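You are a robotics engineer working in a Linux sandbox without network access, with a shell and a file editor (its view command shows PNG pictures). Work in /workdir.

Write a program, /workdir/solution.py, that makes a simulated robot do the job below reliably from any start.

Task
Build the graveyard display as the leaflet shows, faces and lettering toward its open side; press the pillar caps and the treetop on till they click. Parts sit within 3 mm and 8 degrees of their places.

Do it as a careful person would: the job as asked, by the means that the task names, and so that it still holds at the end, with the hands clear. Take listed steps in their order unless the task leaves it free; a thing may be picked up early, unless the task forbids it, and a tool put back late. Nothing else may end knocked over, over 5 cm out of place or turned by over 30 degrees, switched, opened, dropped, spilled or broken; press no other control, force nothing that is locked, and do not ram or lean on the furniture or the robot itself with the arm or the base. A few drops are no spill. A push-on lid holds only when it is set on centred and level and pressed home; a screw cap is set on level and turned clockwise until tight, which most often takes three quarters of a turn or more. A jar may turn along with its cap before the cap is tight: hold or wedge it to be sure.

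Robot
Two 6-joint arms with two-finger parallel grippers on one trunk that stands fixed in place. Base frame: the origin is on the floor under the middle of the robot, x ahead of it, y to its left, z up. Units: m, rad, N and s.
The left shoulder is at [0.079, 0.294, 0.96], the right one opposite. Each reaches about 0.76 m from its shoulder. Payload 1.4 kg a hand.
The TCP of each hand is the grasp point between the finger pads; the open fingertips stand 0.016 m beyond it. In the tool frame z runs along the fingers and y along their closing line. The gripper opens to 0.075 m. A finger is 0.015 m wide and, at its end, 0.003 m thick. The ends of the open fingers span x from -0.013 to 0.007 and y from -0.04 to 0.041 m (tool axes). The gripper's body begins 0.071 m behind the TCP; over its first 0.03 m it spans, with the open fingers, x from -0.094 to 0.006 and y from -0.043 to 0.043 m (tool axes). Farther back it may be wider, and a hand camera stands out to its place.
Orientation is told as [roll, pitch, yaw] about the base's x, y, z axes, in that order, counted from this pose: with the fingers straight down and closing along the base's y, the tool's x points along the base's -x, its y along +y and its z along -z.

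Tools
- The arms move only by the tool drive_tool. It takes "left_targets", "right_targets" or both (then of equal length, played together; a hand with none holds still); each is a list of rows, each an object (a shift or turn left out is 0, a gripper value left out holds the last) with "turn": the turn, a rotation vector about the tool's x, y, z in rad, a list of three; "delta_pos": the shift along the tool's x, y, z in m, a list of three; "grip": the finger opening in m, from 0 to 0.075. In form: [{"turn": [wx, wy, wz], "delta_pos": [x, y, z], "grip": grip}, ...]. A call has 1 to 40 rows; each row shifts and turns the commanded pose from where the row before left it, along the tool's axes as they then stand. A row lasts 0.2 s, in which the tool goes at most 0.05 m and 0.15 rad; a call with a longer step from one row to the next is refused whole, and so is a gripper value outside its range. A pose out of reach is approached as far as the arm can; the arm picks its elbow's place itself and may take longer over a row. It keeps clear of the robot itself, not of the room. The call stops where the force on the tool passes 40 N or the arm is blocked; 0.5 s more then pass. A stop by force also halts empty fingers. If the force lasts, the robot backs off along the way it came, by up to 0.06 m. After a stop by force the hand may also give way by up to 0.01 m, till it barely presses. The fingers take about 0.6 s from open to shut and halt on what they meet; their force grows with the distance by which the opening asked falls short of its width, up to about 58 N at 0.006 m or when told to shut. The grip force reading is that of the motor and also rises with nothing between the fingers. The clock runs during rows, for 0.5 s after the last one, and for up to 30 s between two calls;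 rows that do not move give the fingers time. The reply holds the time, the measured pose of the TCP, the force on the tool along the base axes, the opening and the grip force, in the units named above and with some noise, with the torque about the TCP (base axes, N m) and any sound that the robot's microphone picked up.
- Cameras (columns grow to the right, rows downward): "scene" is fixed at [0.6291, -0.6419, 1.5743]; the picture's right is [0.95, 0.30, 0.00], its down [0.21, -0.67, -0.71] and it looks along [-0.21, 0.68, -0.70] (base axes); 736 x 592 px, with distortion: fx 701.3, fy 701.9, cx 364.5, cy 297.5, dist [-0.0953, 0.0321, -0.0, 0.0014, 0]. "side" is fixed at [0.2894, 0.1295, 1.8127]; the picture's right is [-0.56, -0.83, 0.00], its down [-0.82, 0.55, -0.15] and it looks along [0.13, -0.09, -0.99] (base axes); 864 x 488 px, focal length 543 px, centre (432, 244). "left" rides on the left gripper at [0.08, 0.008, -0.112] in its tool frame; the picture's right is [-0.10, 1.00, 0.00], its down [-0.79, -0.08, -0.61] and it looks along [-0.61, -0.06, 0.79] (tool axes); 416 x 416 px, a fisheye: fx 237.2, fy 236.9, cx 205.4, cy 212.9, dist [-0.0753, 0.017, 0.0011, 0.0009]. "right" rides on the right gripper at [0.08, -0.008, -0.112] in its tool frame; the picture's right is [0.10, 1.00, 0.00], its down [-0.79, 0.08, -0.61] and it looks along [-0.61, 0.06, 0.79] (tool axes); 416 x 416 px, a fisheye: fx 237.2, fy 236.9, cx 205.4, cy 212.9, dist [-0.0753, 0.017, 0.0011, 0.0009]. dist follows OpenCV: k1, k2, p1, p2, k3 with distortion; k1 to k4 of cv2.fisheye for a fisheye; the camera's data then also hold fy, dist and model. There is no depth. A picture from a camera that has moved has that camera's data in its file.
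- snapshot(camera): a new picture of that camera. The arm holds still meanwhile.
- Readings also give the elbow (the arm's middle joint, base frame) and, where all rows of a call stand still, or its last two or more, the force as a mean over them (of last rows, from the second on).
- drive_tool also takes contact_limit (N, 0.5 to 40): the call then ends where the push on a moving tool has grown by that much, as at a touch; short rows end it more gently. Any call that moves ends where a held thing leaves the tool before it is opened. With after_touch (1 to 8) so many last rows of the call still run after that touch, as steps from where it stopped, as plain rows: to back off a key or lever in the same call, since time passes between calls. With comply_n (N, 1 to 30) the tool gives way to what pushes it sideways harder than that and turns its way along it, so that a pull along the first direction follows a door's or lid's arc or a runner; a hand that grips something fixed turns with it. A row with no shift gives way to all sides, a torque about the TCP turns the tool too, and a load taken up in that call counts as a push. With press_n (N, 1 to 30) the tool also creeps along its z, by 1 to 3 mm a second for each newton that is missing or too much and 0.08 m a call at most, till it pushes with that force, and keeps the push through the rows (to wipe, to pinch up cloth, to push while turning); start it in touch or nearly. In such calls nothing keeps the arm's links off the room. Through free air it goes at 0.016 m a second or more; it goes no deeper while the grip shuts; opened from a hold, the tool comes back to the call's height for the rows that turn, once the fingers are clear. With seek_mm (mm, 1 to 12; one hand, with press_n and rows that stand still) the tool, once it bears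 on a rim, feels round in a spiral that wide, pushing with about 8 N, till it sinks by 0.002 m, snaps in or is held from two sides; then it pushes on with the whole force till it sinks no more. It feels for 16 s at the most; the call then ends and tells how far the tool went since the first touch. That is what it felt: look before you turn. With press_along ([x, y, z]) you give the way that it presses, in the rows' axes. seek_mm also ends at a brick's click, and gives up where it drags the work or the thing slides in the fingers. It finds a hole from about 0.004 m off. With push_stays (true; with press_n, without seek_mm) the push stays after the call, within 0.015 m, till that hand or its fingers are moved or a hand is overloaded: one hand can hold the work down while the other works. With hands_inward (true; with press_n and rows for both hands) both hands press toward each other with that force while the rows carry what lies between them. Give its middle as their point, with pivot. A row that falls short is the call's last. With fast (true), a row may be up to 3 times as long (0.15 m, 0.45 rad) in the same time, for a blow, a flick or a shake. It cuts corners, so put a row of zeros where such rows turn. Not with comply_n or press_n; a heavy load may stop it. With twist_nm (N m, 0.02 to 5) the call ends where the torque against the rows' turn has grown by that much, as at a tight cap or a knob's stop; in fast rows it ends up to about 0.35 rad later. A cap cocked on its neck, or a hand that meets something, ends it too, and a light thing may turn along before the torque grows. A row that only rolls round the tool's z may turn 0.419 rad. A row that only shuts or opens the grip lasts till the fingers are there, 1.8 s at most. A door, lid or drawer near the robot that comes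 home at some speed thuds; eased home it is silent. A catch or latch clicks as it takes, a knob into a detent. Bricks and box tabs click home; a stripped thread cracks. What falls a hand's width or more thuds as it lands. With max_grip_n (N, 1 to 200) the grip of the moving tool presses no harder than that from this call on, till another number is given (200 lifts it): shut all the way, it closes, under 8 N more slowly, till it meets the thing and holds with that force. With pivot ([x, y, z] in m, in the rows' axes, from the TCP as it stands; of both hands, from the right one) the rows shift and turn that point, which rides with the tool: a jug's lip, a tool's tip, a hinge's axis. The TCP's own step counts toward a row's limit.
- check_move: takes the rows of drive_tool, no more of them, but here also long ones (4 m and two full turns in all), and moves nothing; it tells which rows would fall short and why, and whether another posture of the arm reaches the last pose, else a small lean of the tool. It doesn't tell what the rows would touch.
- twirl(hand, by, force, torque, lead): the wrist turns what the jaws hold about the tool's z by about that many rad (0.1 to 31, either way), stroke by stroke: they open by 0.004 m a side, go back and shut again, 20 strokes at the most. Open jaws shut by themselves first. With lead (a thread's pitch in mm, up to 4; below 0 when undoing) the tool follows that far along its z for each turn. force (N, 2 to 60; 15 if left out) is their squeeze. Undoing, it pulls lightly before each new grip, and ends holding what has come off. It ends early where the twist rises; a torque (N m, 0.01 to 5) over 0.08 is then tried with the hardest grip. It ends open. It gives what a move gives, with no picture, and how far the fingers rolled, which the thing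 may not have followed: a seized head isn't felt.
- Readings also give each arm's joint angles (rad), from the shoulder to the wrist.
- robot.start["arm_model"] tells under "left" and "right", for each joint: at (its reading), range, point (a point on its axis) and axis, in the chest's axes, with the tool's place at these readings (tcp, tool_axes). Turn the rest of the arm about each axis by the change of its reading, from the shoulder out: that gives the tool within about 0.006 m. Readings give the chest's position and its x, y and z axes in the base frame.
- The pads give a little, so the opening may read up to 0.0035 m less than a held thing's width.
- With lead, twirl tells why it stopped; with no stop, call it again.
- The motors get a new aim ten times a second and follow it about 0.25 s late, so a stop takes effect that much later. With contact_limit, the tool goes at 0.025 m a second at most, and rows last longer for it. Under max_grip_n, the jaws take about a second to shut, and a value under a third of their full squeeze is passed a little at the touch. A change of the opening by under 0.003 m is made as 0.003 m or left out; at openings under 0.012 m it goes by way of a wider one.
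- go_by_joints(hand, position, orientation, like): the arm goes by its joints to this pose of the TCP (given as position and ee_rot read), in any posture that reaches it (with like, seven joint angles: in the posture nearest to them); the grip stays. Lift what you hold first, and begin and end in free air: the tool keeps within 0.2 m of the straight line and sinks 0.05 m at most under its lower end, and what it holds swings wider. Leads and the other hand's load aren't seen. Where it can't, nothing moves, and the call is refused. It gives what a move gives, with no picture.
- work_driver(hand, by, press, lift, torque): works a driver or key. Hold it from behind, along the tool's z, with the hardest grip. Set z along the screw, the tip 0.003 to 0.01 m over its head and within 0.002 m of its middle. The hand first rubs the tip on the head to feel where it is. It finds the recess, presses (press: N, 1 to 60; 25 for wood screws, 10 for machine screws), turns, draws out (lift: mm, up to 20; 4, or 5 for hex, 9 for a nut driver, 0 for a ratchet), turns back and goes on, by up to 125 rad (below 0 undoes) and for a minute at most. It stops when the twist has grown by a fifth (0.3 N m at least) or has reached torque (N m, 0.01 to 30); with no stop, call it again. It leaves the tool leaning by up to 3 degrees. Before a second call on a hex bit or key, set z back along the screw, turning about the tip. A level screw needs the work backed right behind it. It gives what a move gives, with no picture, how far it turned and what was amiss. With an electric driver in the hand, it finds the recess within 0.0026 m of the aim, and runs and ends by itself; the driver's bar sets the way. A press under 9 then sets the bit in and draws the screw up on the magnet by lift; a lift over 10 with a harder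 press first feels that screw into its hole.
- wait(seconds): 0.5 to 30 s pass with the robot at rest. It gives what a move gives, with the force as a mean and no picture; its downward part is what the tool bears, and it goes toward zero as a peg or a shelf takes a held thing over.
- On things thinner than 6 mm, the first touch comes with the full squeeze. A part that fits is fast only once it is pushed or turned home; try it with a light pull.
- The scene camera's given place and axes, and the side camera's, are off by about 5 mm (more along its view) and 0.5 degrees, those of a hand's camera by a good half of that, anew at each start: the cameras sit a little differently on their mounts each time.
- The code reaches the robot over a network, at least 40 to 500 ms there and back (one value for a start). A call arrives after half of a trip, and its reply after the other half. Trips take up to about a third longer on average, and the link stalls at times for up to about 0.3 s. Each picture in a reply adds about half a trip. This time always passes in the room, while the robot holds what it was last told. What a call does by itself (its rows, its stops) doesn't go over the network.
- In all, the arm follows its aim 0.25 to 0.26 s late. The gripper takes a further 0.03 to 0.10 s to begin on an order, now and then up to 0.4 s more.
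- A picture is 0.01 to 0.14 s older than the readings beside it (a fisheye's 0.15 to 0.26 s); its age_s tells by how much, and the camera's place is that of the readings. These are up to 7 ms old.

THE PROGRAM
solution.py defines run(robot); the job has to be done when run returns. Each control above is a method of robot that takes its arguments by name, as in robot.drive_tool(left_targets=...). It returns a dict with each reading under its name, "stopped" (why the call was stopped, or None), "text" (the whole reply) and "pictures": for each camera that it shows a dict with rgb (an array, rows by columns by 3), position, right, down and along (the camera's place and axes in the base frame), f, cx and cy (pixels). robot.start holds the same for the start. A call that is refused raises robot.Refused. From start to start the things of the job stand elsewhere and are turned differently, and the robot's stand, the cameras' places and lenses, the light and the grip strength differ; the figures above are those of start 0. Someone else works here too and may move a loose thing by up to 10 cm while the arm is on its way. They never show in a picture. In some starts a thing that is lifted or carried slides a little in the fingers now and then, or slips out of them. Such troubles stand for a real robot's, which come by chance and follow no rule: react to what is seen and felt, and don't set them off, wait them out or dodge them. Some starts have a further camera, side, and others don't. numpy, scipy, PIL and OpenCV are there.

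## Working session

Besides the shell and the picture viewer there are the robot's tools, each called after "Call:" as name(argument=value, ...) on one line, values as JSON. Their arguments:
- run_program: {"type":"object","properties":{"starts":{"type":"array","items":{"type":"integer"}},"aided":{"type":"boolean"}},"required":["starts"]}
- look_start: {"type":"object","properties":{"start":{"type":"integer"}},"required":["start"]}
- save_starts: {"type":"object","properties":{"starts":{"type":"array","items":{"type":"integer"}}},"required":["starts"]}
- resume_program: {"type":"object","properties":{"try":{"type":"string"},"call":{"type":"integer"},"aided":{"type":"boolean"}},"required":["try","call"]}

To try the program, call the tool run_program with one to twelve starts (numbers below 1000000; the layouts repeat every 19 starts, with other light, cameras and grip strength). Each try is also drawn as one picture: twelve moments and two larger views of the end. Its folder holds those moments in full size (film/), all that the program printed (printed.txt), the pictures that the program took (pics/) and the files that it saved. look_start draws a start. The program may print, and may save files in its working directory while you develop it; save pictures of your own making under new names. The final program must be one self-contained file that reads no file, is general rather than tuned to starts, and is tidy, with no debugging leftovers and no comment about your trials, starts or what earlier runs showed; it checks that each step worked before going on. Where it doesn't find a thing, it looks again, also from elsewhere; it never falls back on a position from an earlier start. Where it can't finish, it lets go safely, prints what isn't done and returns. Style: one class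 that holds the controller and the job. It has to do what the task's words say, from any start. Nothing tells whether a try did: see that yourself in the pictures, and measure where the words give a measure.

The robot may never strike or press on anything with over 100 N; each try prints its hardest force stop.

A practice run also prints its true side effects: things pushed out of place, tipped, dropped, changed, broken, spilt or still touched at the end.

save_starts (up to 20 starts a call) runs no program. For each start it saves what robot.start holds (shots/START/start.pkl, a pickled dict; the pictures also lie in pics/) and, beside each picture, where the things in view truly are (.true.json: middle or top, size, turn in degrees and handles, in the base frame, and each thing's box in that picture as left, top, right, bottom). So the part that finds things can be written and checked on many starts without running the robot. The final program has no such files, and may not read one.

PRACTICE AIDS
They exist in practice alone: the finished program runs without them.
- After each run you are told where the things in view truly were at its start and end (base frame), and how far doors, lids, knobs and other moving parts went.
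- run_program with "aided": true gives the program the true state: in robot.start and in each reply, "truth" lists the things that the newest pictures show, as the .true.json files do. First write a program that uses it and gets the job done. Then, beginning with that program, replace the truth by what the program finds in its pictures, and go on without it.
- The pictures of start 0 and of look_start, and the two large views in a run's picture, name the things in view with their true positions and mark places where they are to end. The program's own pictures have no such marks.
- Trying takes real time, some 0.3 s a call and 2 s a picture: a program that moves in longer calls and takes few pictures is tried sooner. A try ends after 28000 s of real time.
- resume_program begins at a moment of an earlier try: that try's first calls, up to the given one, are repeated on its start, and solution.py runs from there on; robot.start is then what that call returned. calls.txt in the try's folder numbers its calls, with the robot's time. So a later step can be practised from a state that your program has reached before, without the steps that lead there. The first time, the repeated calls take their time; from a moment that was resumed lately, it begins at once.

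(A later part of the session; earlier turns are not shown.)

Call:
run_program(starts=[432,433,434,435,436,437,438,439,440,441,442,443])

```text
start 432: the program ran to its end; ended at 1508 s after 724 calls; force stops 0; side effects: none; picture: runs/103_start432/film.png
truly, at the start (base frame, m): display plinth middle [0.628, 0.05, 0.753], turned -85.0 degrees; stone pillar middle [0.47, 0.09, 0.772], turned -4.0 degrees; stone pillar middle [0.518, 0.202, 0.772], turned 145.0 degrees; stone pillar middle [0.473, 0.355, 0.772], turned -124.0 degrees; stone pillar middle [0.475, -0.022, 0.772], turned -178.0 degrees; fence panel middle [0.685, 0.255, 0.766], turned -90.0 degrees; fence panel middle [0.647, 0.255, 0.766], turned -90.0 degrees; fence panel middle [0.609, 0.255, 0.766], turned -90.0 degrees; headstone middle [0.491, -0.072, 0.767], turned -62.0 degrees; stone cross middle [0.65, -0.141, 0.773], turned -90.0 degrees; tree trunk middle [0.65, -0.195, 0.78], turned -90.0 degrees; moss mound middle [0.44, -0.18, 0.753], turned -103.0 degrees; orange model pumpkin middle [0.589, -0.103, 0.755], turned 155.0 degrees; yellow model pumpkin middle [0.431, -0.014, 0.752], turned -44.0 degrees; model ghost middle [0.506, 0.252, 0.76], turned 99.0 degrees; tiny doll middle [0.445, -0.126, 0.762], turned -110.0 degrees
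truly, at the end (base frame, m): display plinth middle [0.485, 0.084, 0.753], turned -87.0 degrees; stone pillar middle [0.55, 0.155, 0.776], turned 3.0 degrees; stone pillar middle [0.414, 0.149, 0.776], turned -178.0 degrees; stone pillar middle [0.556, 0.019, 0.776], turned -87.0 degrees; stone pillar middle [0.421, 0.013, 0.776], turned -178.0 degrees; fence panel middle [0.482, 0.152, 0.778], turned 3.0 degrees; fence panel middle [0.488, 0.016, 0.778], turned 2.0 degrees; fence panel middle [0.554, 0.087, 0.778], turned -87.0 degrees; headstone middle [0.523, 0.082, 0.771], turned -89.0 degrees; stone cross middle [0.525, 0.044, 0.773], turned -87.0 degrees; tree trunk middle [0.52, 0.121, 0.779], turned -66.0 degrees; moss mound middle [0.49, 0.081, 0.757], turned -87.0 degrees; orange model pumpkin middle [0.481, 0.042, 0.771], turned -158.0 degrees; yellow model pumpkin middle [0.442, 0.119, 0.768], turned 147.0 degrees; model ghost middle [0.482, 0.122, 0.776], turned -89.0 degrees; tiny doll middle [0.438, 0.076, 0.778], turned -86.0 degrees
The graveyard display is built.

start 433: the program ran to its end; ended at 1221 s after 620 calls; force stops 0; side effects: none; picture: runs/103_start433/film.png
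truly, at the start (base frame, m): display plinth middle [0.605, -0.022, 0.753], turned 82.0 degrees; stone pillar middle [0.531, 0.159, 0.772], turned 28.0 degrees; stone pillar middle [0.485, 0.028, 0.772], turned -173.0 degrees; stone pillar middle [0.484, 0.118, 0.772], turned -16.0 degrees; stone pillar middle [0.458, 0.188, 0.772], turned -152.0 degrees; fence panel middle [0.685, 0.155, 0.766], turned -90.0 degrees; fence panel middle [0.647, 0.155, 0.766], turned -90.0 degrees; fence panel middle [0.609, 0.155, 0.766], turned -90.0 degrees; headstone middle [0.443, -0.177, 0.767], turned 121.0 degrees; stone cross middle [0.65, -0.241, 0.773], turned -90.0 degrees; tree trunk middle [0.65, -0.295, 0.78], turned -90.0 degrees; moss mound middle [0.554, -0.244, 0.753], turned 33.0 degrees; orange model pumpkin middle [0.461, -0.039, 0.755], turned -43.0 degrees; yellow model pumpkin middle [0.694, -0.209, 0.752], turned 82.0 degrees; model ghost middle [0.448, -0.104, 0.76], turned -173.0 degrees; tiny doll middle [0.46, -0.274, 0.762], turned -44.0 degrees
truly, at the end (base frame, m): display plinth middle [0.496, -0.002, 0.753], turned 81.0 degrees; stone pillar middle [0.573, 0.055, 0.776], turned -9.0 degrees; stone pillar middle [0.553, -0.08, 0.776], turned 171.0 degrees; stone pillar middle [0.439, 0.075, 0.776], turned -8.0 degrees; stone pillar middle [0.418, -0.059, 0.776], turned 171.0 degrees; fence panel middle [0.506, 0.065, 0.778], turned -9.0 degrees; fence panel middle [0.485, -0.069, 0.778], turned -9.0 degrees; fence panel middle [0.429, 0.008, 0.778], turned -99.0 degrees; headstone middle [0.459, 0.007, 0.771], turned 81.0 degrees; stone cross middle [0.464, 0.045, 0.773], turned -99.0 degrees; tree trunk middle [0.455, -0.033, 0.779],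 turned -41.0 degrees; moss mound middle [0.493, 0.002, 0.757], turned 81.0 degrees; orange model pumpkin middle [0.508, 0.038, 0.771], turned -14.0 degrees; yellow model pumpkin middle [0.532, -0.044, 0.768], turned 77.0 degrees; model ghost middle [0.492, -0.04, 0.776], turned 81.0 degrees; tiny doll middle [0.545, -0.004, 0.778], turned 79.0 degrees
The graveyard display is built.

start 434: the program ran to its end; ended at 1368 s after 639 calls; force stops 0; side effects: none; picture: runs/103_start434/film.png
truly, at the start (base frame, m): display plinth middle [0.546, 0.081, 0.753], turned -92.0 degrees; stone pillar middle [0.662, 0.352, 0.772], turned 143.0 degrees; stone pillar middle [0.357, 0.262, 0.772], turned -5.0 degrees; stone pillar middle [0.418, 0.228, 0.772], turned 111.0 degrees; stone pillar middle [0.448, 0.307, 0.772], turned 26.0 degrees; fence panel middle [0.585, 0.255, 0.766], turned -90.0 degrees; fence panel middle [0.547, 0.255, 0.766], turned -90.0 degrees; fence panel middle [0.509, 0.255, 0.766], turned -90.0 degrees; headstone middle [0.481, -0.067, 0.767], turned 153.0 degrees; stone cross middle [0.55, -0.141, 0.773], turned -90.0 degrees; tree trunk middle [0.55, -0.195, 0.78], turned -90.0 degrees; moss mound middle [0.363, 0.001, 0.753], turned 126.0 degrees; orange model pumpkin middle [0.439, -0.196, 0.755], turned -5.0 degrees; yellow model pumpkin middle [0.613, -0.16, 0.752], turned 120.0 degrees; model ghost middle [0.471, -0.113, 0.76], turned -153.0 degrees; tiny doll middle [0.368, -0.14, 0.762], turned -112.0 degrees
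truly, at the end (base frame, m): display plinth middle [0.421, 0.068, 0.753], turned -90.0 degrees; stone pillar middle [0.353, 0.0, 0.776], turned 90.0 degrees; stone pillar middle [0.489, 0.137, 0.776], turned 0.0 degrees; stone pillar middle [0.489, 0.001, 0.776], turned 90.0 degrees; stone pillar middle [0.353, 0.136, 0.776], turned 0.0 degrees; fence panel middle [0.422, 0.0, 0.778], turned 0.0 degrees; fence panel middle [0.421, 0.136, 0.778], turned 0.0 degrees; fence panel middle [0.49, 0.069, 0.778], turned -90.0 degrees; headstone middle [0.459, 0.065, 0.771], turned -90.0 degrees; stone cross middle [0.459, 0.027, 0.773], turned -89.0 degrees; tree trunk middle [0.457, 0.104, 0.779], turned -42.0 degrees; moss mound middle [0.424, 0.064, 0.757], turned 90.0 degrees; orange model pumpkin middle [0.415, 0.027, 0.771], turned -149.0 degrees; yellow model pumpkin middle [0.379, 0.105, 0.768], turned 169.0 degrees; model ghost middle [0.419, 0.106, 0.776], turned -88.0 degrees; tiny doll middle [0.372, 0.062, 0.778], turned -87.0 degrees
Setback: the fingers do not get to the fence.
The graveyard display is built.

start 435: the program ran to its end; ended at 1871 s after 806 calls; force stops 1, the hardest at 40 N; side effects: none; picture: runs/103_start435/film.png
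truly, at the start (base frame, m): display plinth middle [0.567, 0.113, 0.753], turned -90.0 degrees; stone pillar middle [0.413, 0.227, 0.772], turned -149.0 degrees; stone pillar middle [0.507, 0.285, 0.772], turned -49.0 degrees; stone pillar middle [0.499, -0.02, 0.772], turned 74.0 degrees; stone pillar middle [0.503, 0.348, 0.772], turned -59.0 degrees; fence panel middle [0.635, 0.305, 0.766], turned -90.0 degrees; fence panel middle [0.597, 0.305, 0.766], turned -90.0 degrees; fence panel middle [0.559, 0.305, 0.766], turned -90.0 degrees; headstone middle [0.485, 0.231, 0.767], turned -91.0 degrees; stone cross middle [0.6, -0.091, 0.773], turned -90.0 degrees; tree trunk middle [0.6, -0.145, 0.78], turned -90.0 degrees; moss mound middle [0.447, 0.149, 0.753], turned -76.0 degrees; orange model pumpkin middle [0.386, -0.088, 0.755], turned 97.0 degrees; yellow model pumpkin middle [0.378, -0.159, 0.752], turned -115.0 degrees; model ghost middle [0.64, -0.183, 0.76], turned -165.0 degrees; tiny doll middle [0.645, -0.011, 0.762], turned -144.0 degrees
truly, at the end (base frame, m): display plinth middle [0.449, 0.119, 0.753], turned -88.0 degrees; stone pillar middle [0.515, 0.188, 0.776], turned -178.0 degrees; stone pillar middle [0.379, 0.184, 0.776], turned 2.0 degrees; stone pillar middle [0.383, 0.049, 0.776], turned 1.0 degrees; stone pillar middle [0.519, 0.052, 0.776], turned -88.0 degrees; fence panel middle [0.451, 0.05, 0.778], turned 1.0 degrees; fence panel middle [0.448, 0.186, 0.778], turned 2.0 degrees; fence panel middle [0.517, 0.12, 0.778], turned 92.0 degrees; headstone middle [0.487, 0.116, 0.771], turned -89.0 degrees; stone cross middle [0.489, 0.078, 0.773], turned -88.0 degrees; tree trunk middle [0.484, 0.156, 0.779], turned -4.0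 degrees; moss mound middle [0.453, 0.115, 0.757], turned -88.0 degrees; orange model pumpkin middle [0.445, 0.077, 0.771], turned 121.0 degrees; yellow model pumpkin middle [0.407, 0.153, 0.768], turned 79.0 degrees; model ghost middle [0.446, 0.157, 0.776], turned -84.0 degrees; tiny doll middle [0.401, 0.112, 0.778], turned -85.0 degrees
Setback: there is no room for the hand.
Setback: the fingers do not get to the trunk.
Setback: there is no room for the hand.
Setback: there is no room for the hand.
Setback: the fingers did not get the trunk.
Setback: the fingers did not get the trunk.
The graveyard display is built.

start 436: the program ran to its end; ended at 1371 s after 606 calls; force stops 0; side effects: none; picture: runs/103_start436/film.png
truly, at the start (base frame, m): display plinth middle [0.532, 0.053, 0.753], turned -88.0 degrees; stone pillar middle [0.433, 0.291, 0.772], turned -168.0 degrees; stone pillar middle [0.696, 0.331, 0.772], turned -170.0 degrees; stone pillar middle [0.329, 0.241, 0.772], turned 118.0 degrees; stone pillar middle [0.42, 0.243, 0.772], turned 129.0 degrees; fence panel middle [0.585, 0.255, 0.766], turned -90.0 degrees; fence panel middle [0.547, 0.255, 0.766], turned -90.0 degrees; fence panel middle [0.509, 0.255, 0.766], turned -90.0 degrees; headstone middle [0.39, -0.119, 0.767], turned 172.0 degrees; stone cross middle [0.55, -0.141, 0.773], turned -90.0 degrees; tree trunk middle [0.55, -0.195, 0.78], turned -90.0 degrees; moss mound middle [0.377, -0.012, 0.753], turned -31.0 degrees; orange model pumpkin middle [0.436, -0.174, 0.755], turned 153.0 degrees; yellow model pumpkin middle [0.334, -0.124, 0.752], turned 95.0 degrees; model ghost middle [0.449, 0.19, 0.76], turned -137.0 degrees; tiny doll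 middle [0.594, -0.071, 0.762], turned -107.0 degrees
truly, at the end (base frame, m): display plinth middle [0.449, 0.05, 0.753], turned -87.0 degrees; stone pillar middle [0.377, 0.114, 0.776], turned -177.0 degrees; stone pillar middle [0.385, -0.022, 0.776], turned 93.0 degrees; stone pillar middle [0.513, 0.121, 0.776], turned -177.0 degrees; stone pillar middle [0.521, -0.014, 0.776], turned 94.0 degrees; fence panel middle [0.453, -0.019, 0.778], turned 4.0 degrees; fence panel middle [0.445, 0.117, 0.778], turned 3.0 degrees; fence panel middle [0.517, 0.053, 0.778], turned -87.0 degrees; headstone middle [0.487, 0.048, 0.771], turned -86.0 degrees; stone cross middle [0.49, 0.01, 0.773], turned -86.0 degrees; tree trunk middle [0.483, 0.087, 0.779], turned -64.0 degrees; moss mound middle [0.453, 0.046, 0.757], turned 93.0 degrees; orange model pumpkin middle [0.446, 0.008, 0.771], turned 137.0 degrees; yellow model pumpkin middle [0.405, 0.083, 0.768], turned -56.0 degrees; model ghost middle [0.445, 0.087, 0.776], turned -84.0 degrees; tiny doll middle [0.401, 0.041, 0.778], turned -89.0 degrees
The graveyard display is built.

start 437: the program ran to its end; ended at 1368 s after 664 calls; force stops 0; side effects: none; picture: runs/103_start437/film.png
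truly, at the start (base frame, m): display plinth middle [0.567, 0.063, 0.753], turned -90.0 degrees; stone pillar middle [0.355, 0.227, 0.772], turned 8.0 degrees; stone pillar middle [0.445, 0.305, 0.772], turned 159.0 degrees; stone pillar middle [0.509, 0.186, 0.772], turned 110.0 degrees; stone pillar middle [0.401, 0.273, 0.772], turned 6.0 degrees; fence panel middle [0.635, 0.255, 0.766], turned -90.0 degrees; fence panel middle [0.597, 0.255, 0.766], turned -90.0 degrees; fence panel middle [0.559, 0.255, 0.766], turned -90.0 degrees; headstone middle [0.524, -0.148, 0.767], turned -7.0 degrees; stone cross middle [0.6, -0.141, 0.773], turned -90.0 degrees; tree trunk middle [0.6, -0.195, 0.78], turned -90.0 degrees; moss mound middle [0.517, -0.09, 0.753], turned -38.0 degrees; orange model pumpkin middle [0.456, -0.201, 0.755], turned -29.0 degrees; yellow model pumpkin middle [0.404, 0.213, 0.752], turned -120.0 degrees; model ghost middle [0.388, -0.084, 0.76], turned -57.0 degrees; tiny doll middle [0.715, -0.146, 0.762], turned -45.0 degrees
truly, at the end (base frame, m): display plinth middle [0.44, 0.032, 0.753], turned -87.0 degrees; stone pillar middle [0.369, 0.096, 0.776], turned 3.0 degrees; stone pillar middle [0.512, -0.032, 0.776], turned -177.0 degrees; stone pillar middle [0.376, -0.039, 0.776], turned 3.0 degrees; stone pillar middle [0.505, 0.103, 0.776], turned 3.0 degrees; fence panel middle [0.445, -0.035, 0.778], turned 3.0 degrees; fence panel middle [0.437, 0.1, 0.778], turned 3.0 degrees; fence panel middle [0.508, 0.036, 0.778], turned -87.0 degrees; headstone middle [0.479, 0.03, 0.771], turned -86.0 degrees; stone cross middle [0.481, -0.008, 0.773], turned -87.0 degrees; tree trunk middle [0.475, 0.07, 0.779], turned -67.0 degrees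; moss mound middle [0.445, 0.028, 0.757], turned 93.0 degrees; orange model pumpkin middle [0.436, -0.01, 0.771], turned 9.0 degrees; yellow model pumpkin middle [0.396, 0.066, 0.768], turned -177.0 degrees; model ghost middle [0.437, 0.07, 0.776], turned -86.0 degrees; tiny doll middle [0.392, 0.024, 0.778], turned -87.0 degrees
Setback: the treetop is not held as it should be.
The graveyard display is built.

start 438: the program ran to its end; ended at 1278 s after 598 calls; force stops 0; side effects: none; picture: runs/103_start438/film.png
truly, at the start (base frame, m): display plinth middle [0.456, 0.021, 0.753], turned -91.0 degrees; stone pillar middle [0.563, 0.245, 0.772], turned 86.0 degrees; stone pillar middle [0.279, 0.262, 0.772], turned -115.0 degrees; stone pillar middle [0.284, 0.193, 0.772], turned 37.0 degrees; stone pillar middle [0.339, 0.22, 0.772], turned 169.0 degrees; fence panel middle [0.535, 0.205, 0.766], turned -90.0 degrees; fence panel middle [0.497, 0.205, 0.766], turned -90.0 degrees; fence panel middle [0.459, 0.205, 0.766], turned -90.0 degrees; headstone middle [0.567, -0.131, 0.767], turned 146.0 degrees; stone cross middle [0.5, -0.191, 0.773], turned -90.0 degrees; tree trunk middle [0.5, -0.245, 0.78], turned -90.0 degrees; moss mound middle [0.275, -0.075, 0.753], turned -167.0 degrees; orange model pumpkin middle [0.354, -0.195, 0.755], turned -104.0 degrees; yellow model pumpkin middle [0.636, -0.271, 0.752], turned 127.0 degrees; model ghost middle [0.391, -0.1, 0.76], turned 51.0 degrees; tiny doll middle [0.3, -0.212, 0.762], turned 9.0 degrees
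truly, at the end (base frame, m): display plinth middle [0.456, 0.021, 0.753], turned -91.0 degrees; stone pillar middle [0.386, -0.045, 0.776], turned 89.0 degrees; stone pillar middle [0.389, 0.091, 0.776], turned 89.0 degrees; stone pillar middle [0.523, -0.048, 0.776], turned -91.0 degrees; stone pillar middle [0.525, 0.088, 0.776], turned -91.0 degrees; fence panel middle [0.454, -0.046, 0.778], turned -1.0 degrees; fence panel middle [0.457, 0.089, 0.778], turned -1.0 degrees; fence panel middle [0.524, 0.02, 0.778], turned -91.0 degrees; headstone middle [0.494, 0.017, 0.771], turned -91.0 degrees; stone cross middle [0.493, -0.021, 0.773], turned -91.0 degrees; tree trunk middle [0.493, 0.056, 0.779], turned -54.0 degrees; moss mound middle [0.459, 0.017, 0.757], turned -91.0 degrees; orange model pumpkin middle [0.449, -0.02, 0.771], turned -64.0 degrees; yellow model pumpkin middle [0.415, 0.058, 0.768], turned 168.0 degrees; model ghost middle [0.454, 0.06, 0.776], turned -91.0 degrees; tiny doll middle [0.407, 0.016, 0.778], turned -91.0 degrees
The graveyard display is built.

start 439: the program ran to its end; ended at 1559 s after 631 calls; force stops 0; side effects: none; picture: runs/103_start439/film.png
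truly, at the start (base frame, m): display plinth middle [0.498, 0.115, 0.753], turned -92.0 degrees; stone pillar middle [0.278, 0.394, 0.772], turned 77.0 degrees; stone pillar middle [0.293, 0.256, 0.772], turned 135.0 degrees; stone pillar middle [0.368, 0.201, 0.772], turned -70.0 degrees; stone pillar middle [0.356, 0.293, 0.772], turned 171.0 degrees; fence panel middle [0.535, 0.305, 0.766], turned -90.0 degrees; fence panel middle [0.497, 0.305, 0.766], turned -90.0 degrees; fence panel middle [0.459, 0.305, 0.766], turned -90.0 degrees; headstone middle [0.546, -0.015, 0.745], turned -30.0 degrees; stone cross middle [0.5, -0.091, 0.773], turned -90.0 degrees; tree trunk middle [0.5, -0.145, 0.78], turned -90.0 degrees; moss mound middle [0.307, 0.011, 0.753], turned -82.0 degrees; orange model pumpkin middle [0.304, 0.173, 0.755], turned -43.0 degrees; yellow model pumpkin middle [0.308, 0.062, 0.752], turned -43.0 degrees; model ghost middle [0.361, 0.032, 0.76], turned 139.0 degrees; tiny doll middle [0.287, -0.097, 0.762], turned 135.0 degrees
truly, at the end (base frame, m): display plinth middle [0.498, 0.115, 0.753], turned -92.0 degrees; stone pillar middle [0.428, 0.049, 0.776], turned -2.0 degrees; stone pillar middle [0.432, 0.185, 0.776], turned 88.0 degrees; stone pillar middle [0.568, 0.18, 0.776], turned -2.0 degrees; stone pillar middle [0.564, 0.044, 0.776], turned 88.0 degrees; fence panel middle [0.497, 0.046, 0.778], turned 178.0 degrees; fence panel middle [0.566, 0.112, 0.778], turned -91.0 degrees; fence panel middle [0.501, 0.182, 0.778], turned -2.0 degrees; headstone middle [0.536, 0.11, 0.771], turned -92.0 degrees; stone cross middle [0.535, 0.071, 0.773], turned -92.0 degrees; tree trunk middle [0.535, 0.15, 0.779], turned -59.0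 degrees; moss mound middle [0.502, 0.111, 0.757], turned -92.0 degrees; orange model pumpkin middle [0.491, 0.074, 0.771], turned -85.0 degrees; yellow model pumpkin middle [0.458, 0.152, 0.768], turned -61.0 degrees; model ghost middle [0.497, 0.153, 0.776], turned -90.0 degrees; tiny doll middle [0.449, 0.11, 0.778], turned -93.0 degrees
Setback: the fingers did not get the cap.
The graveyard display is built.

start 440: the program ran to its end; ended at 1540 s after 681 calls; force stops 0; side effects: none; picture: runs/103_start440/film.png
truly, at the start (base frame, m): display plinth middle [0.494, 0.046, 0.753], turned -89.0 degrees; stone pillar middle [0.405, 0.186, 0.772], turned -5.0 degrees; stone pillar middle [0.285, 0.21, 0.772], turned -171.0 degrees; stone pillar middle [0.321, 0.288, 0.772], turned -166.0 degrees; stone pillar middle [0.267, 0.292, 0.772], turned 152.0 degrees; fence panel middle [0.535, 0.255, 0.766], turned -90.0 degrees; fence panel middle [0.497, 0.255, 0.766], turned -90.0 degrees; fence panel middle [0.459, 0.255, 0.766], turned -90.0 degrees; headstone middle [0.425, -0.131, 0.767], turned 92.0 degrees; stone cross middle [0.5, -0.141, 0.773], turned -90.0 degrees; tree trunk middle [0.5, -0.195, 0.78], turned -90.0 degrees; moss mound middle [0.274, -0.113, 0.753], turned -52.0 degrees; orange model pumpkin middle [0.325, -0.113, 0.755], turned -89.0 degrees; yellow model pumpkin middle [0.403, -0.198, 0.752], turned -156.0 degrees; model ghost middle [0.368, -0.076, 0.76], turned -90.0 degrees; tiny doll middle [0.572, -0.122, 0.762], turned -49.0 degrees
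truly, at the end (base frame, m): display plinth middle [0.494, 0.046, 0.753], turned -89.0 degrees; stone pillar middle [0.561, 0.115, 0.776], turned 1.0 degrees; stone pillar middle [0.562, -0.022, 0.776], turned 91.0 degrees; stone pillar middle [0.425, 0.113, 0.776], turned -180.0 degrees; stone pillar middle [0.426, -0.023, 0.776], turned 91.0 degrees; fence panel middle [0.495, -0.022, 0.778], turned 1.0 degrees; fence panel middle [0.493, 0.113, 0.778], turned 1.0 degrees; fence panel middle [0.561, 0.046, 0.778], turned -90.0 degrees; headstone middle [0.532, 0.042, 0.771], turned -89.0 degrees; stone cross middle [0.532, 0.004, 0.773], turned -89.0 degrees; tree trunk middle [0.529, 0.082, 0.779], turned -58.0 degrees; moss mound middle [0.498, 0.041, 0.757], turned 90.0 degrees; orange model pumpkin middle [0.488, 0.005, 0.771], turned 111.0 degrees; yellow model pumpkin middle [0.451, 0.081, 0.768], turned -120.0 degrees; model ghost middle [0.491, 0.084, 0.776], turned -91.0 degrees; tiny doll middle [0.445, 0.039, 0.778], turned -90.0 degrees
The graveyard display is built.

start 441: the program ran to its end; ended at 1286 s after 592 calls; force stops 0; side effects: yard cap on the floor; picture: runs/103_start441/film.png
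truly, at the start (base frame, m): display plinth middle [0.52, 0.167, 0.753], turned -92.0 degrees; stone pillar middle [0.385, 0.191, 0.772], turned 154.0 degrees; stone pillar middle [0.327, 0.304, 0.772], turned -155.0 degrees; stone pillar middle [0.44, 0.357, 0.772], turned -11.0 degrees; stone pillar middle [0.617, 0.284, 0.772], turned -142.0 degrees; fence panel middle [0.585, 0.355, 0.766], turned -90.0 degrees; fence panel middle [0.547, 0.355, 0.766], turned -90.0 degrees; fence panel middle [0.509, 0.355, 0.766], turned -90.0 degrees; headstone middle [0.495, 0.009, 0.767], turned 91.0 degrees; stone cross middle [0.55, -0.041, 0.773], turned -90.0 degrees; tree trunk middle [0.55, -0.095, 0.78], turned -90.0 degrees; moss mound middle [0.433, -0.12, 0.753], turned -119.0 degrees; orange model pumpkin middle [0.369, -0.081, 0.755], turned 141.0 degrees; yellow model pumpkin middle [0.345, -0.002, 0.752], turned -145.0 degrees; model ghost middle [0.351, 0.15, 0.76], turned -175.0 degrees; tiny doll middle [0.591, 0.04, 0.762], turned -76.0 degrees
truly, at the end (base frame, m): display plinth middle [0.477, 0.191, 0.753], turned -93.0 degrees; stone pillar middle [0.413, 0.263, 0.776], turned -3.0 degrees; stone pillar middle [0.549, 0.256, 0.776], turned -93.0 degrees; stone pillar middle [0.542, 0.12, 0.776], turned -3.0 degrees; stone pillar middle [0.406, 0.127, 0.776], turned 177.0 degrees; fence panel middle [0.473, 0.123, 0.778], turned 177.0 degrees; fence panel middle [0.482, 0.259, 0.778], turned 177.0 degrees; fence panel middle [0.546, 0.188, 0.778], turned 87.0 degrees; headstone middle [0.515, 0.185, 0.771], turned -93.0 degrees; stone cross middle [0.513, 0.147, 0.773], turned -93.0 degrees; tree trunk middle [0.516, 0.226, 0.779], turned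 -78.0 degrees; moss mound middle [0.481, 0.187, 0.757], turned 87.0 degrees; orange model pumpkin middle [0.469, 0.15, 0.771], turned -1.0 degrees; yellow model pumpkin middle [0.438, 0.23, 0.768], turned 53.0 degrees; model ghost middle [0.477, 0.229, 0.776], turned -93.0 degrees; tiny doll middle [0.429, 0.188, 0.778], turned -94.0 degrees
Setback: the mound is not where it was.
Setback: the cap has slipped out of the fingers.
Setback: no cap is to be found.
Setback: no cap is to be found.
Setback: no cap is to be found.
Setback: no cap is to be found.
Setback: no cap is to be found.
Setback: no cap is to be found.
Setback: no cap is to be found.
Setback: no cap is to be found.
Setback: no cap is to be found.
Setback: no cap is to be found.
Setback: no cap is to be found.
Setback: no cap is to be found.
Setback: no cap is to be found.
Setback: no cap is to be found.
Setback: no cap is to be found.
Setback: no cap is to be found.
Setback: no cap is to be found.
Setback: no cap is to be found.
Setback: no cap is to be found.
Setback: no cap is to be found.
Setback: no cap is to be found.
Setback: no cap is to be found.
Setback: no cap is to be found.
Setback: no cap is to be found.
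Setback: no cap is to be found.
Setback: no cap is to be found.
Setback: no cap is to be found.
Setback: no cap is to be found.
Setback: no cap is to be found.
Not done: front right cap, treetop.

start 442: the program ran to its end; ended at 1426 s after 659 calls; force stops 0; side effects: none; picture: runs/103_start442/film.png
truly, at the start (base frame, m): display plinth middle [0.589, 0.019, 0.753], turned -84.0 degrees; stone pillar middle [0.446, 0.264, 0.772], turned 17.0 degrees; stone pillar middle [0.463, 0.009, 0.772], turned -19.0 degrees; stone pillar middle [0.461, 0.156, 0.772], turned 29.0 degrees; stone pillar middle [0.429, 0.196, 0.772], turned -172.0 degrees; fence panel middle [0.635, 0.205, 0.766], turned -90.0 degrees; fence panel middle [0.597, 0.205, 0.766], turned -90.0 degrees; fence panel middle [0.559, 0.205, 0.766], turned -90.0 degrees; headstone middle [0.712, -0.264, 0.767], turned -148.0 degrees; stone cross middle [0.6, -0.191, 0.773], turned -90.0 degrees; tree trunk middle [0.6, -0.245, 0.78], turned -90.0 degrees; moss mound middle [0.458, -0.101, 0.753], turned 85.0 degrees; orange model pumpkin middle [0.39, -0.07, 0.755], turned 146.0 degrees; yellow model pumpkin middle [0.485, -0.268, 0.752], turned -168.0 degrees; model ghost middle [0.658, -0.222, 0.76], turned -119.0 degrees; tiny doll middle [0.655, -0.303, 0.762], turned -24.0 degrees
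truly, at the end (base frame, m): display plinth middle [0.45, 0.011, 0.753], turned -83.0 degrees; stone pillar middle [0.373, 0.069, 0.776], turned -83.0 degrees; stone pillar middle [0.391, -0.066, 0.776], turned -83.0 degrees; stone pillar middle [0.526, -0.047, 0.776], turned 8.0 degrees; stone pillar middle [0.508, 0.087, 0.776], turned -172.0 degrees; fence panel middle [0.459, -0.057, 0.778], turned 8.0 degrees; fence panel middle [0.441, 0.078, 0.778], turned 8.0 degrees; fence panel middle [0.517, 0.021, 0.778], turned -82.0 degrees; headstone middle [0.488, 0.012, 0.771], turned -83.0 degrees; stone cross middle [0.493, -0.026, 0.773], turned -83.0 degrees; tree trunk middle [0.481, 0.051, 0.779], turned -57.0 degrees; moss mound middle [0.455, 0.007, 0.757], turned 98.0 degrees; orange model pumpkin middle [0.45, -0.03, 0.771], turned -20.0 degrees; yellow model pumpkin middle [0.404, 0.041, 0.768], turned 51.0 degrees; model ghost middle [0.443, 0.049, 0.776], turned -86.0 degrees; tiny doll middle [0.403, -0.002, 0.778], turned -82.0 degrees
The graveyard display is built.

start 443: the program ran to its end; ended at 1710 s after 801 calls; force stops 0; side effects: none; picture: runs/103_start443/film.png
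truly, at the start (base frame, m): display plinth middle [0.574, 0.132, 0.753], turned -89.0 degrees; stone pillar middle [0.425, 0.283, 0.772], turned 27.0 degrees; stone pillar middle [0.457, 0.176, 0.772], turned 67.0 degrees; stone pillar middle [0.706, 0.357, 0.772], turned -50.0 degrees; stone pillar middle [0.458, 0.242, 0.772], turned -128.0 degrees; fence panel middle [0.635, 0.305, 0.766], turned -90.0 degrees; fence panel middle [0.597, 0.305, 0.766], turned -90.0 degrees; fence panel middle [0.559, 0.305, 0.766], turned -90.0 degrees; headstone middle [0.645, -0.223, 0.767], turned -15.0 degrees; stone cross middle [0.6, -0.091, 0.773], turned -90.0 degrees; tree trunk middle [0.6, -0.145, 0.78], turned -90.0 degrees; moss mound middle [0.649, -0.002, 0.753], turned -114.0 degrees; orange model pumpkin middle [0.52, 0.252, 0.755], turned 160.0 degrees; yellow model pumpkin middle [0.476, 0.337, 0.752], turned 94.0 degrees; model ghost middle [0.738, -0.182, 0.76], turned 156.0 degrees; tiny doll middle [0.449, 0.011, 0.762], turned -155.0 degrees
truly, at the end (base frame, m): display plinth middle [0.441, 0.13, 0.753], turned -85.0 degrees; stone pillar middle [0.516, 0.069, 0.776], turned 5.0 degrees; stone pillar middle [0.503, 0.204, 0.776], turned -85.0 degrees; stone pillar middle [0.38, 0.057, 0.776], turned -175.0 degrees; stone pillar middle [0.367, 0.192, 0.776], turned 95.0 degrees; fence panel middle [0.447, 0.063, 0.778], turned -175.0 degrees; fence panel middle [0.436, 0.198, 0.778], turned -175.0 degrees; fence panel middle [0.509, 0.137, 0.778], turned 95.0 degrees; headstone middle [0.48, 0.13, 0.771], turned -84.0 degrees; stone cross middle [0.483, 0.093, 0.773], turned -85.0 degrees; tree trunk middle [0.474, 0.17, 0.779], turned -52.0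 degrees; moss mound middle [0.446, 0.127, 0.757], turned 95.0 degrees; orange model pumpkin middle [0.44, 0.089, 0.771], turned 126.0 degrees; yellow model pumpkin middle [0.396, 0.162, 0.768], turned -90.0 degrees; model ghost middle [0.435, 0.168, 0.776], turned -85.0 degrees; tiny doll middle [0.393, 0.12, 0.778], turned -85.0 degrees
Setback: the pillar does not go in.
The graveyard display is built.
```

```bash
cd /workdir; cmp solution.py tmp/final_103.py && echo same; cat tools/measure.py | head -30; python tools/ends.py 103 2
```

```text
same
# measure.py FILE: lines "start: x y yaw | 4 pillars | 3 fences | headstone cross trunk mound orange yellow ghost doll" (mm, deg; x y z yaw each)
import sys,numpy as np
P=[(-68,68),(68,68),(-68,-68),(68,-68)]; F=[(0,68,0),(-68,0,90),(68,0,90)]
O=[('headstone',4,38,771,360),('cross',42,38,773,180),('trunk',-36,36,779,0),('mound',4,4,757,180),('orange',42,-6,771,0),('yellow',-36,-42,768,0),('ghost',-38,-2,776,360),('doll',6,-49.5,778,360)]
w=lambda a,p:(a+p/2)%p-p/2
for line in open(sys.argv[1]):
    name,rest=line.split(':'); v=np.array(rest.replace('|',' ').split(),float); px,py,pyaw=v[:3]; rows=v[3:].reshape(15,4)
    c,s=np.cos(np.radians(pyaw)),np.sin(np.radians(pyaw)); loc=(rows[:,:2]-(px,py))@np.array([[c,-s],[s,c]]); out=[]
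    for k,(l,r) in enumerate(zip(loc,rows)):
        if k<4: n,d,dz,a='pillar',min(np.hypot(*(l-p)) for p in P),r[2]-776,w(r[3]-pyaw,90)
        elif k<7: f=min(F,key=lambda f:np.hypot(*(l-f[:2]))); n,d,dz,a='fence',np.hypot(*(l-f[:2])),r[2]-778,w(r[3]-pyaw-f[2],180)
        else: n,x,y,z,p=O[k-7]; d,dz,a=np.hypot(*(l-(x,y))),r[2]-z,w(r[3]-pyaw,p) if p else 0
        out.append((n,d,dz,a))
    d=max(out,key=lambda o:o[1]); a=max(out,key=lambda o:abs(o[3]))
    print(name,'worst shift %.1f mm (%s), height %d mm, turn %d deg (%s)'%(d[1],d[0],max(abs(o[2]) for o in out),a[3],a[0]))
```

View /workdir/tmp/a.png

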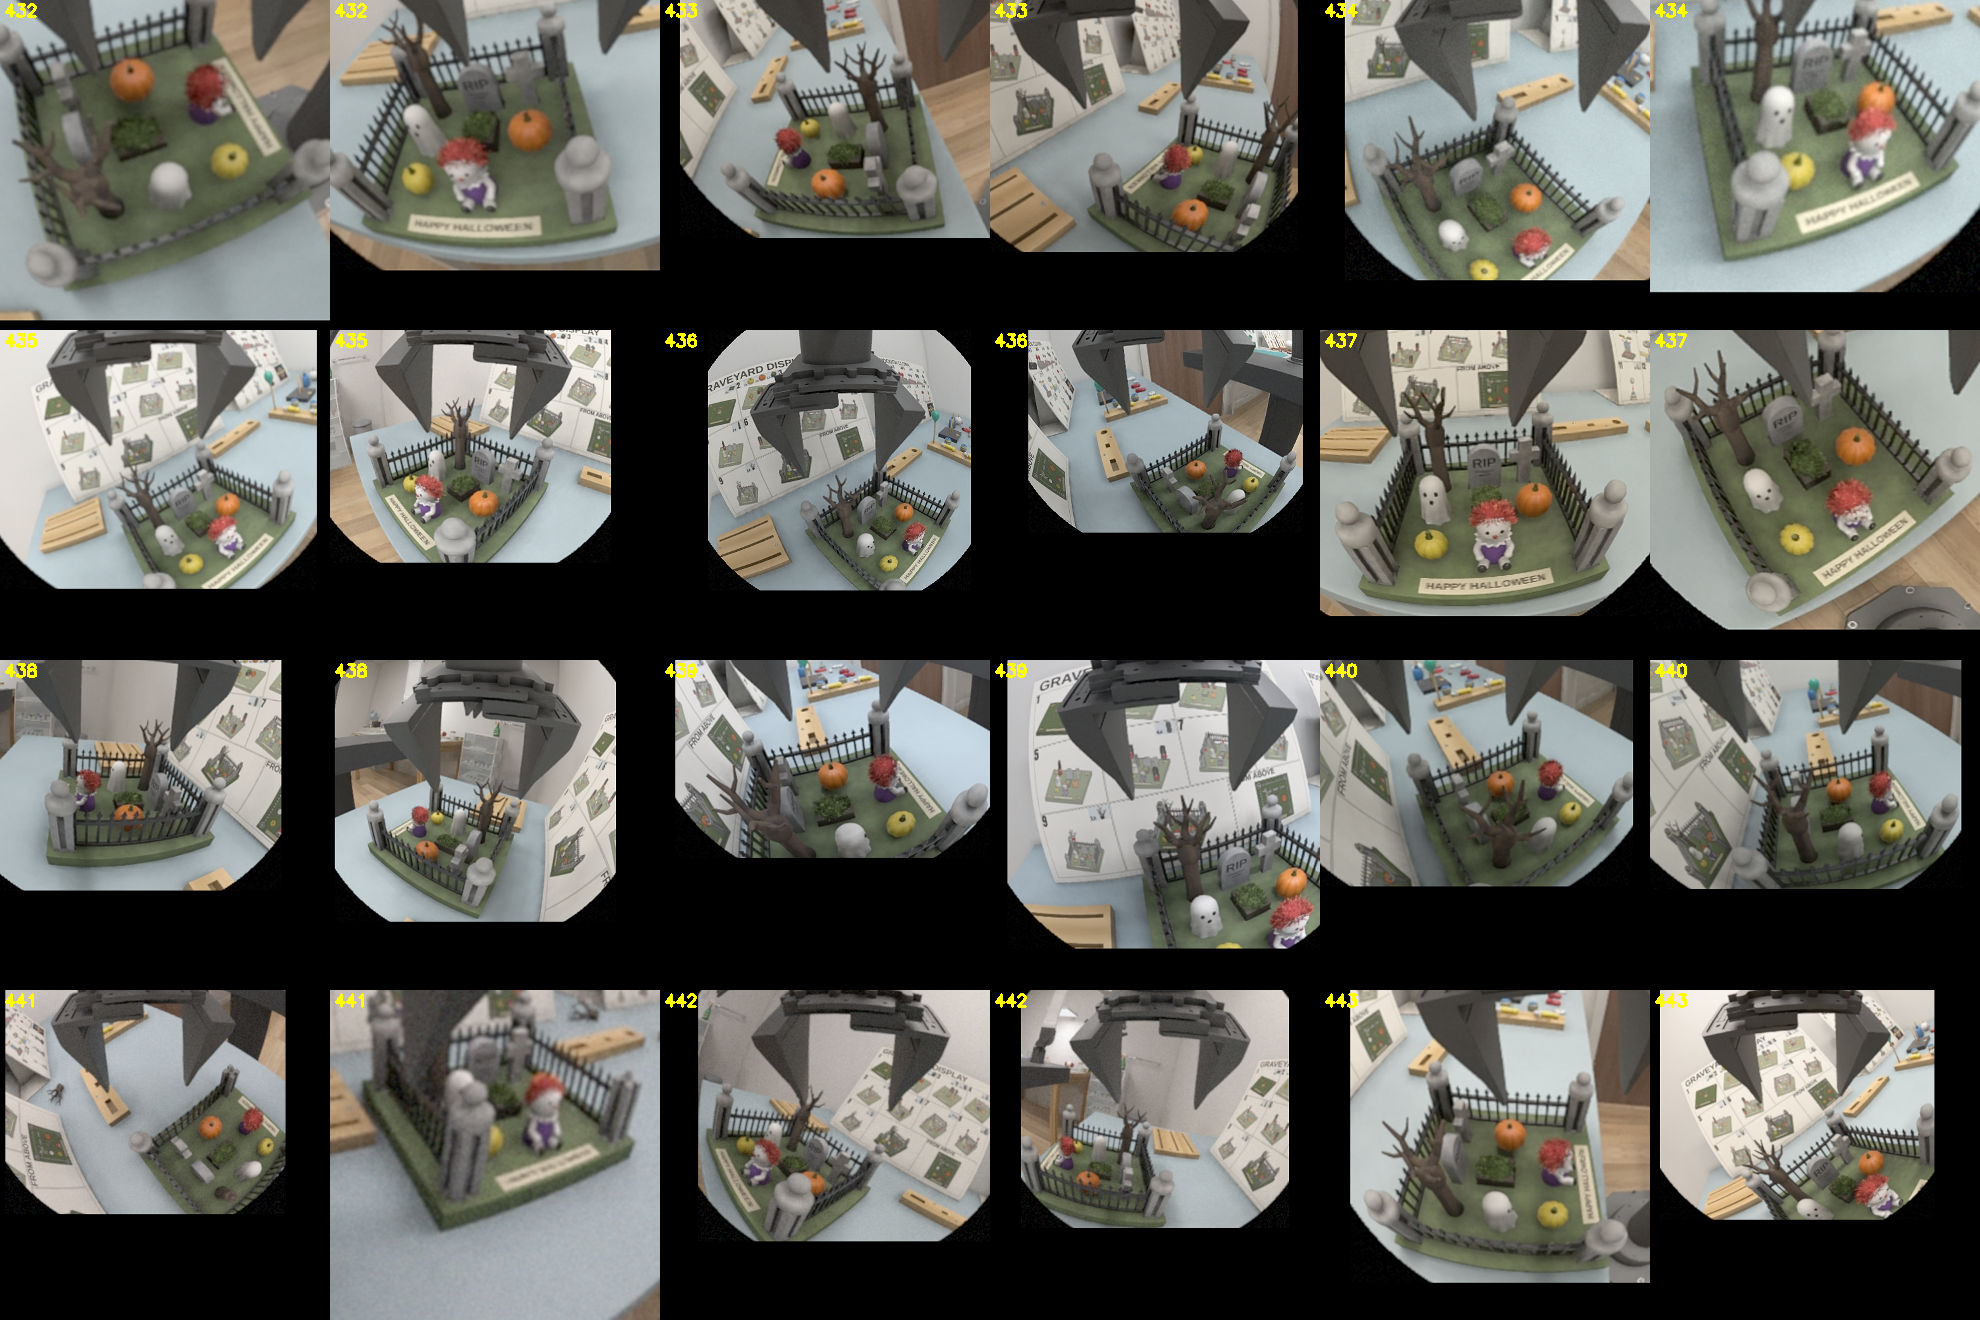

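```bash
cd /workdir && cat > tmp/m103.txt <<'E'
432: 485 84 -87 | 550 155 776 3 414 149 776 -178 556 19 776 -87 421 13 776 -178 | 482 152 778 3 488 16 778 2 554 87 778 -87 | 523 82 771 -89 525 44 773 -87 520 121 779 -66 490 81 757 -87 481 42 771 0 442 119 768 0 482 122 776 -89 438 76 778 -86
433: 496 -2 81 | 573 55 776 -9 553 -80 776 171 439 75 776 -8 418 -59 776 171 | 506 65 778 -9 485 -69 778 -9 429 8 778 -99 | 459 7 771 81 464 45 773 -99 455 -33 779 0 493 2 757 81 508 38 771 0 532 -44 768 0 492 -40 776 81 545 -4 778 79
434: 421 68 -90 | 353 0 776 90 489 137 776 0 489 1 776 90 353 136 776 0 | 422 0 778 0 421 136 778 0 490 69 778 -90 | 459 65 771 -90 459 27 773 -89 457 104 779 0 424 64 757 90 415 27 771 0 379 105 768 0 419 106 776 -88 372 62 778 -87
435: 449 119 -88 | 515 188 776 -178 379 184 776 2 383 49 776 1 519 52 776 -88 | 451 50 778 1 448 186 778 2 517 120 778 92 | 487 116 771 -89 489 78 773 -88 484 156 779 0 453 115 757 -88 445 77 771 0 407 153 768 0 446 157 776 -84 401 112 778 -85
436: 449 50 -87 | 377 114 776 -177 385 -22 776 93 513 121 776 -177 521 -14 776 94 | 453 -19 778 4 445 117 778 3 517 53 778 -87 | 487 48 771 -86 490 10 773 -86 483 87 779 0 453 46 757 93 446 8 771 0 405 83 768 0 445 87 776 -84 401 41 778 -89
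437: 440 32 -87 | 369 96 776 3 512 -32 776 -177 376 -39 776 3 505 103 776 3 | 445 -35 778 3 437 100 778 3 508 36 778 -87 | 479 30 771 -86 481 -8 773 -87 475 70 779 0 445 28 757 93 436 -10 771 0 396 66 768 0 437 70 776 -86 392 24 778 -87
438: 456 21 -91 | 386 -45 776 89 389 91 776 89 523 -48 776 -91 525 88 776 -91 | 454 -46 778 -1 457 89 778 -1 524 20 778 -91 | 494 17 771 -91 493 -21 773 -91 493 56 779 0 459 17 757 -91 449 -20 771 0 415 58 768 0 454 60 776 -91 407 16 778 -91
439: 498 115 -92 | 428 49 776 -2 432 185 776 88 568 180 776 -2 564 44 776 88 | 497 46 778 178 566 112 778 -91 501 182 778 -2 | 536 110 771 -92 535 71 773 -92 535 150 779 0 502 111 757 -92 491 74 771 0 458 152 768 0 497 153 776 -90 449 110 778 -93
440: 494 46 -89 | 561 115 776 1 562 -22 776 91 425 113 776 -180 426 -23 776 91 | 495 -22 778 1 493 113 778 1 561 46 778 -90 | 532 42 771 -89 532 4 773 -89 529 82 779 0 498 41 757 90 488 5 771 0 451 81 768 0 491 84 776 -91 445 39 778 -90
442: 450 11 -83 | 373 69 776 -83 391 -66 776 -83 526 -47 776 8 508 87 776 -172 | 459 -57 778 8 441 78 778 8 517 21 778 -82 | 488 12 771 -83 493 -26 773 -83 481 51 779 0 455 7 757 98 450 -30 771 0 404 41 768 0 443 49 776 -86 403 -2 778 -82
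443: 441 130 -85 | 516 69 776 5 503 204 776 -85 380 57 776 -175 367 192 776 95 | 447 63 778 -175 436 198 778 -175 509 137 778 95 | 480 130 771 -84 483 93 773 -85 474 170 779 0 446 127 757 95 440 89 771 0 396 162 768 0 435 168 776 -85 393 120 778 -85
E
python tools/measure.py tmp/m103.txt; grep -n -i "layout\|trial\|debug\|truth\|pickle\|open(\|imwrite\|earlier run" solution.py | head; grep -c "^class " solution.py; grep -n "^class \|^import\|^from\|^def run" solution.py; cmp solution.py runs/103_start443/solution.py && echo "solution.py is the file that ran"
```

```text
432 worst shift 2.2 mm (doll), height 0 mm, turn -2 deg (headstone)
433 worst shift 1.1 mm (cross), height 0 mm, turn -2 deg (doll)
434 worst shift 1.4 mm (fence), height 0 mm, turn 3 deg (doll)
435 worst shift 1.7 mm (fence), height 0 mm, turn 4 deg (ghost)
436 worst shift 1.2 mm (doll), height 0 mm, turn 3 deg (ghost)
437 worst shift 1.7 mm (fence), height 0 mm, turn 1 deg (headstone)
438 worst shift 1.3 mm (fence), height 0 mm, turn 0 deg (pillar)
439 worst shift 1.7 mm (fence), height 0 mm, turn 2 deg (ghost)
440 worst shift 1.7 mm (pillar), height 0 mm, turn -2 deg (ghost)
442 worst shift 1.8 mm (fence), height 0 mm, turn -3 deg (ghost)
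443 worst shift 1.9 mm (orange), height 0 mm, turn 1 deg (headstone)
875:        trials = np.repeat(places[:, None], tries, 1)
876:        trials[..., :3, :3] = turns @ trials[..., :3, :3]
877:        trials[..., :3, 3] += steps[..., :3] + (places[:, None, :3, :3] - trials[..., :3, :3]) @ dots.middle
878:        gains = support(views, dots, trials.reshape(-1, 4, 4))[0].reshape(len(places), tries)
879:        places = trials[np.arange(len(places)), gains.argmax(1)]
1
7:from functools import partial
8:from itertools import islice, product
9:from types import SimpleNamespace as Record
11:import cv2
12:import numpy as np
13:from scipy.linalg import block_diag
14:from scipy.ndimage import maximum_filter
15:from scipy.sparse.csgraph import shortest_path
16:from scipy.spatial import ConvexHull
17:from scipy.spatial.transform import Rotation
1262:class Builder:
3250:def run(robot):
solution.py is the file that ran
```

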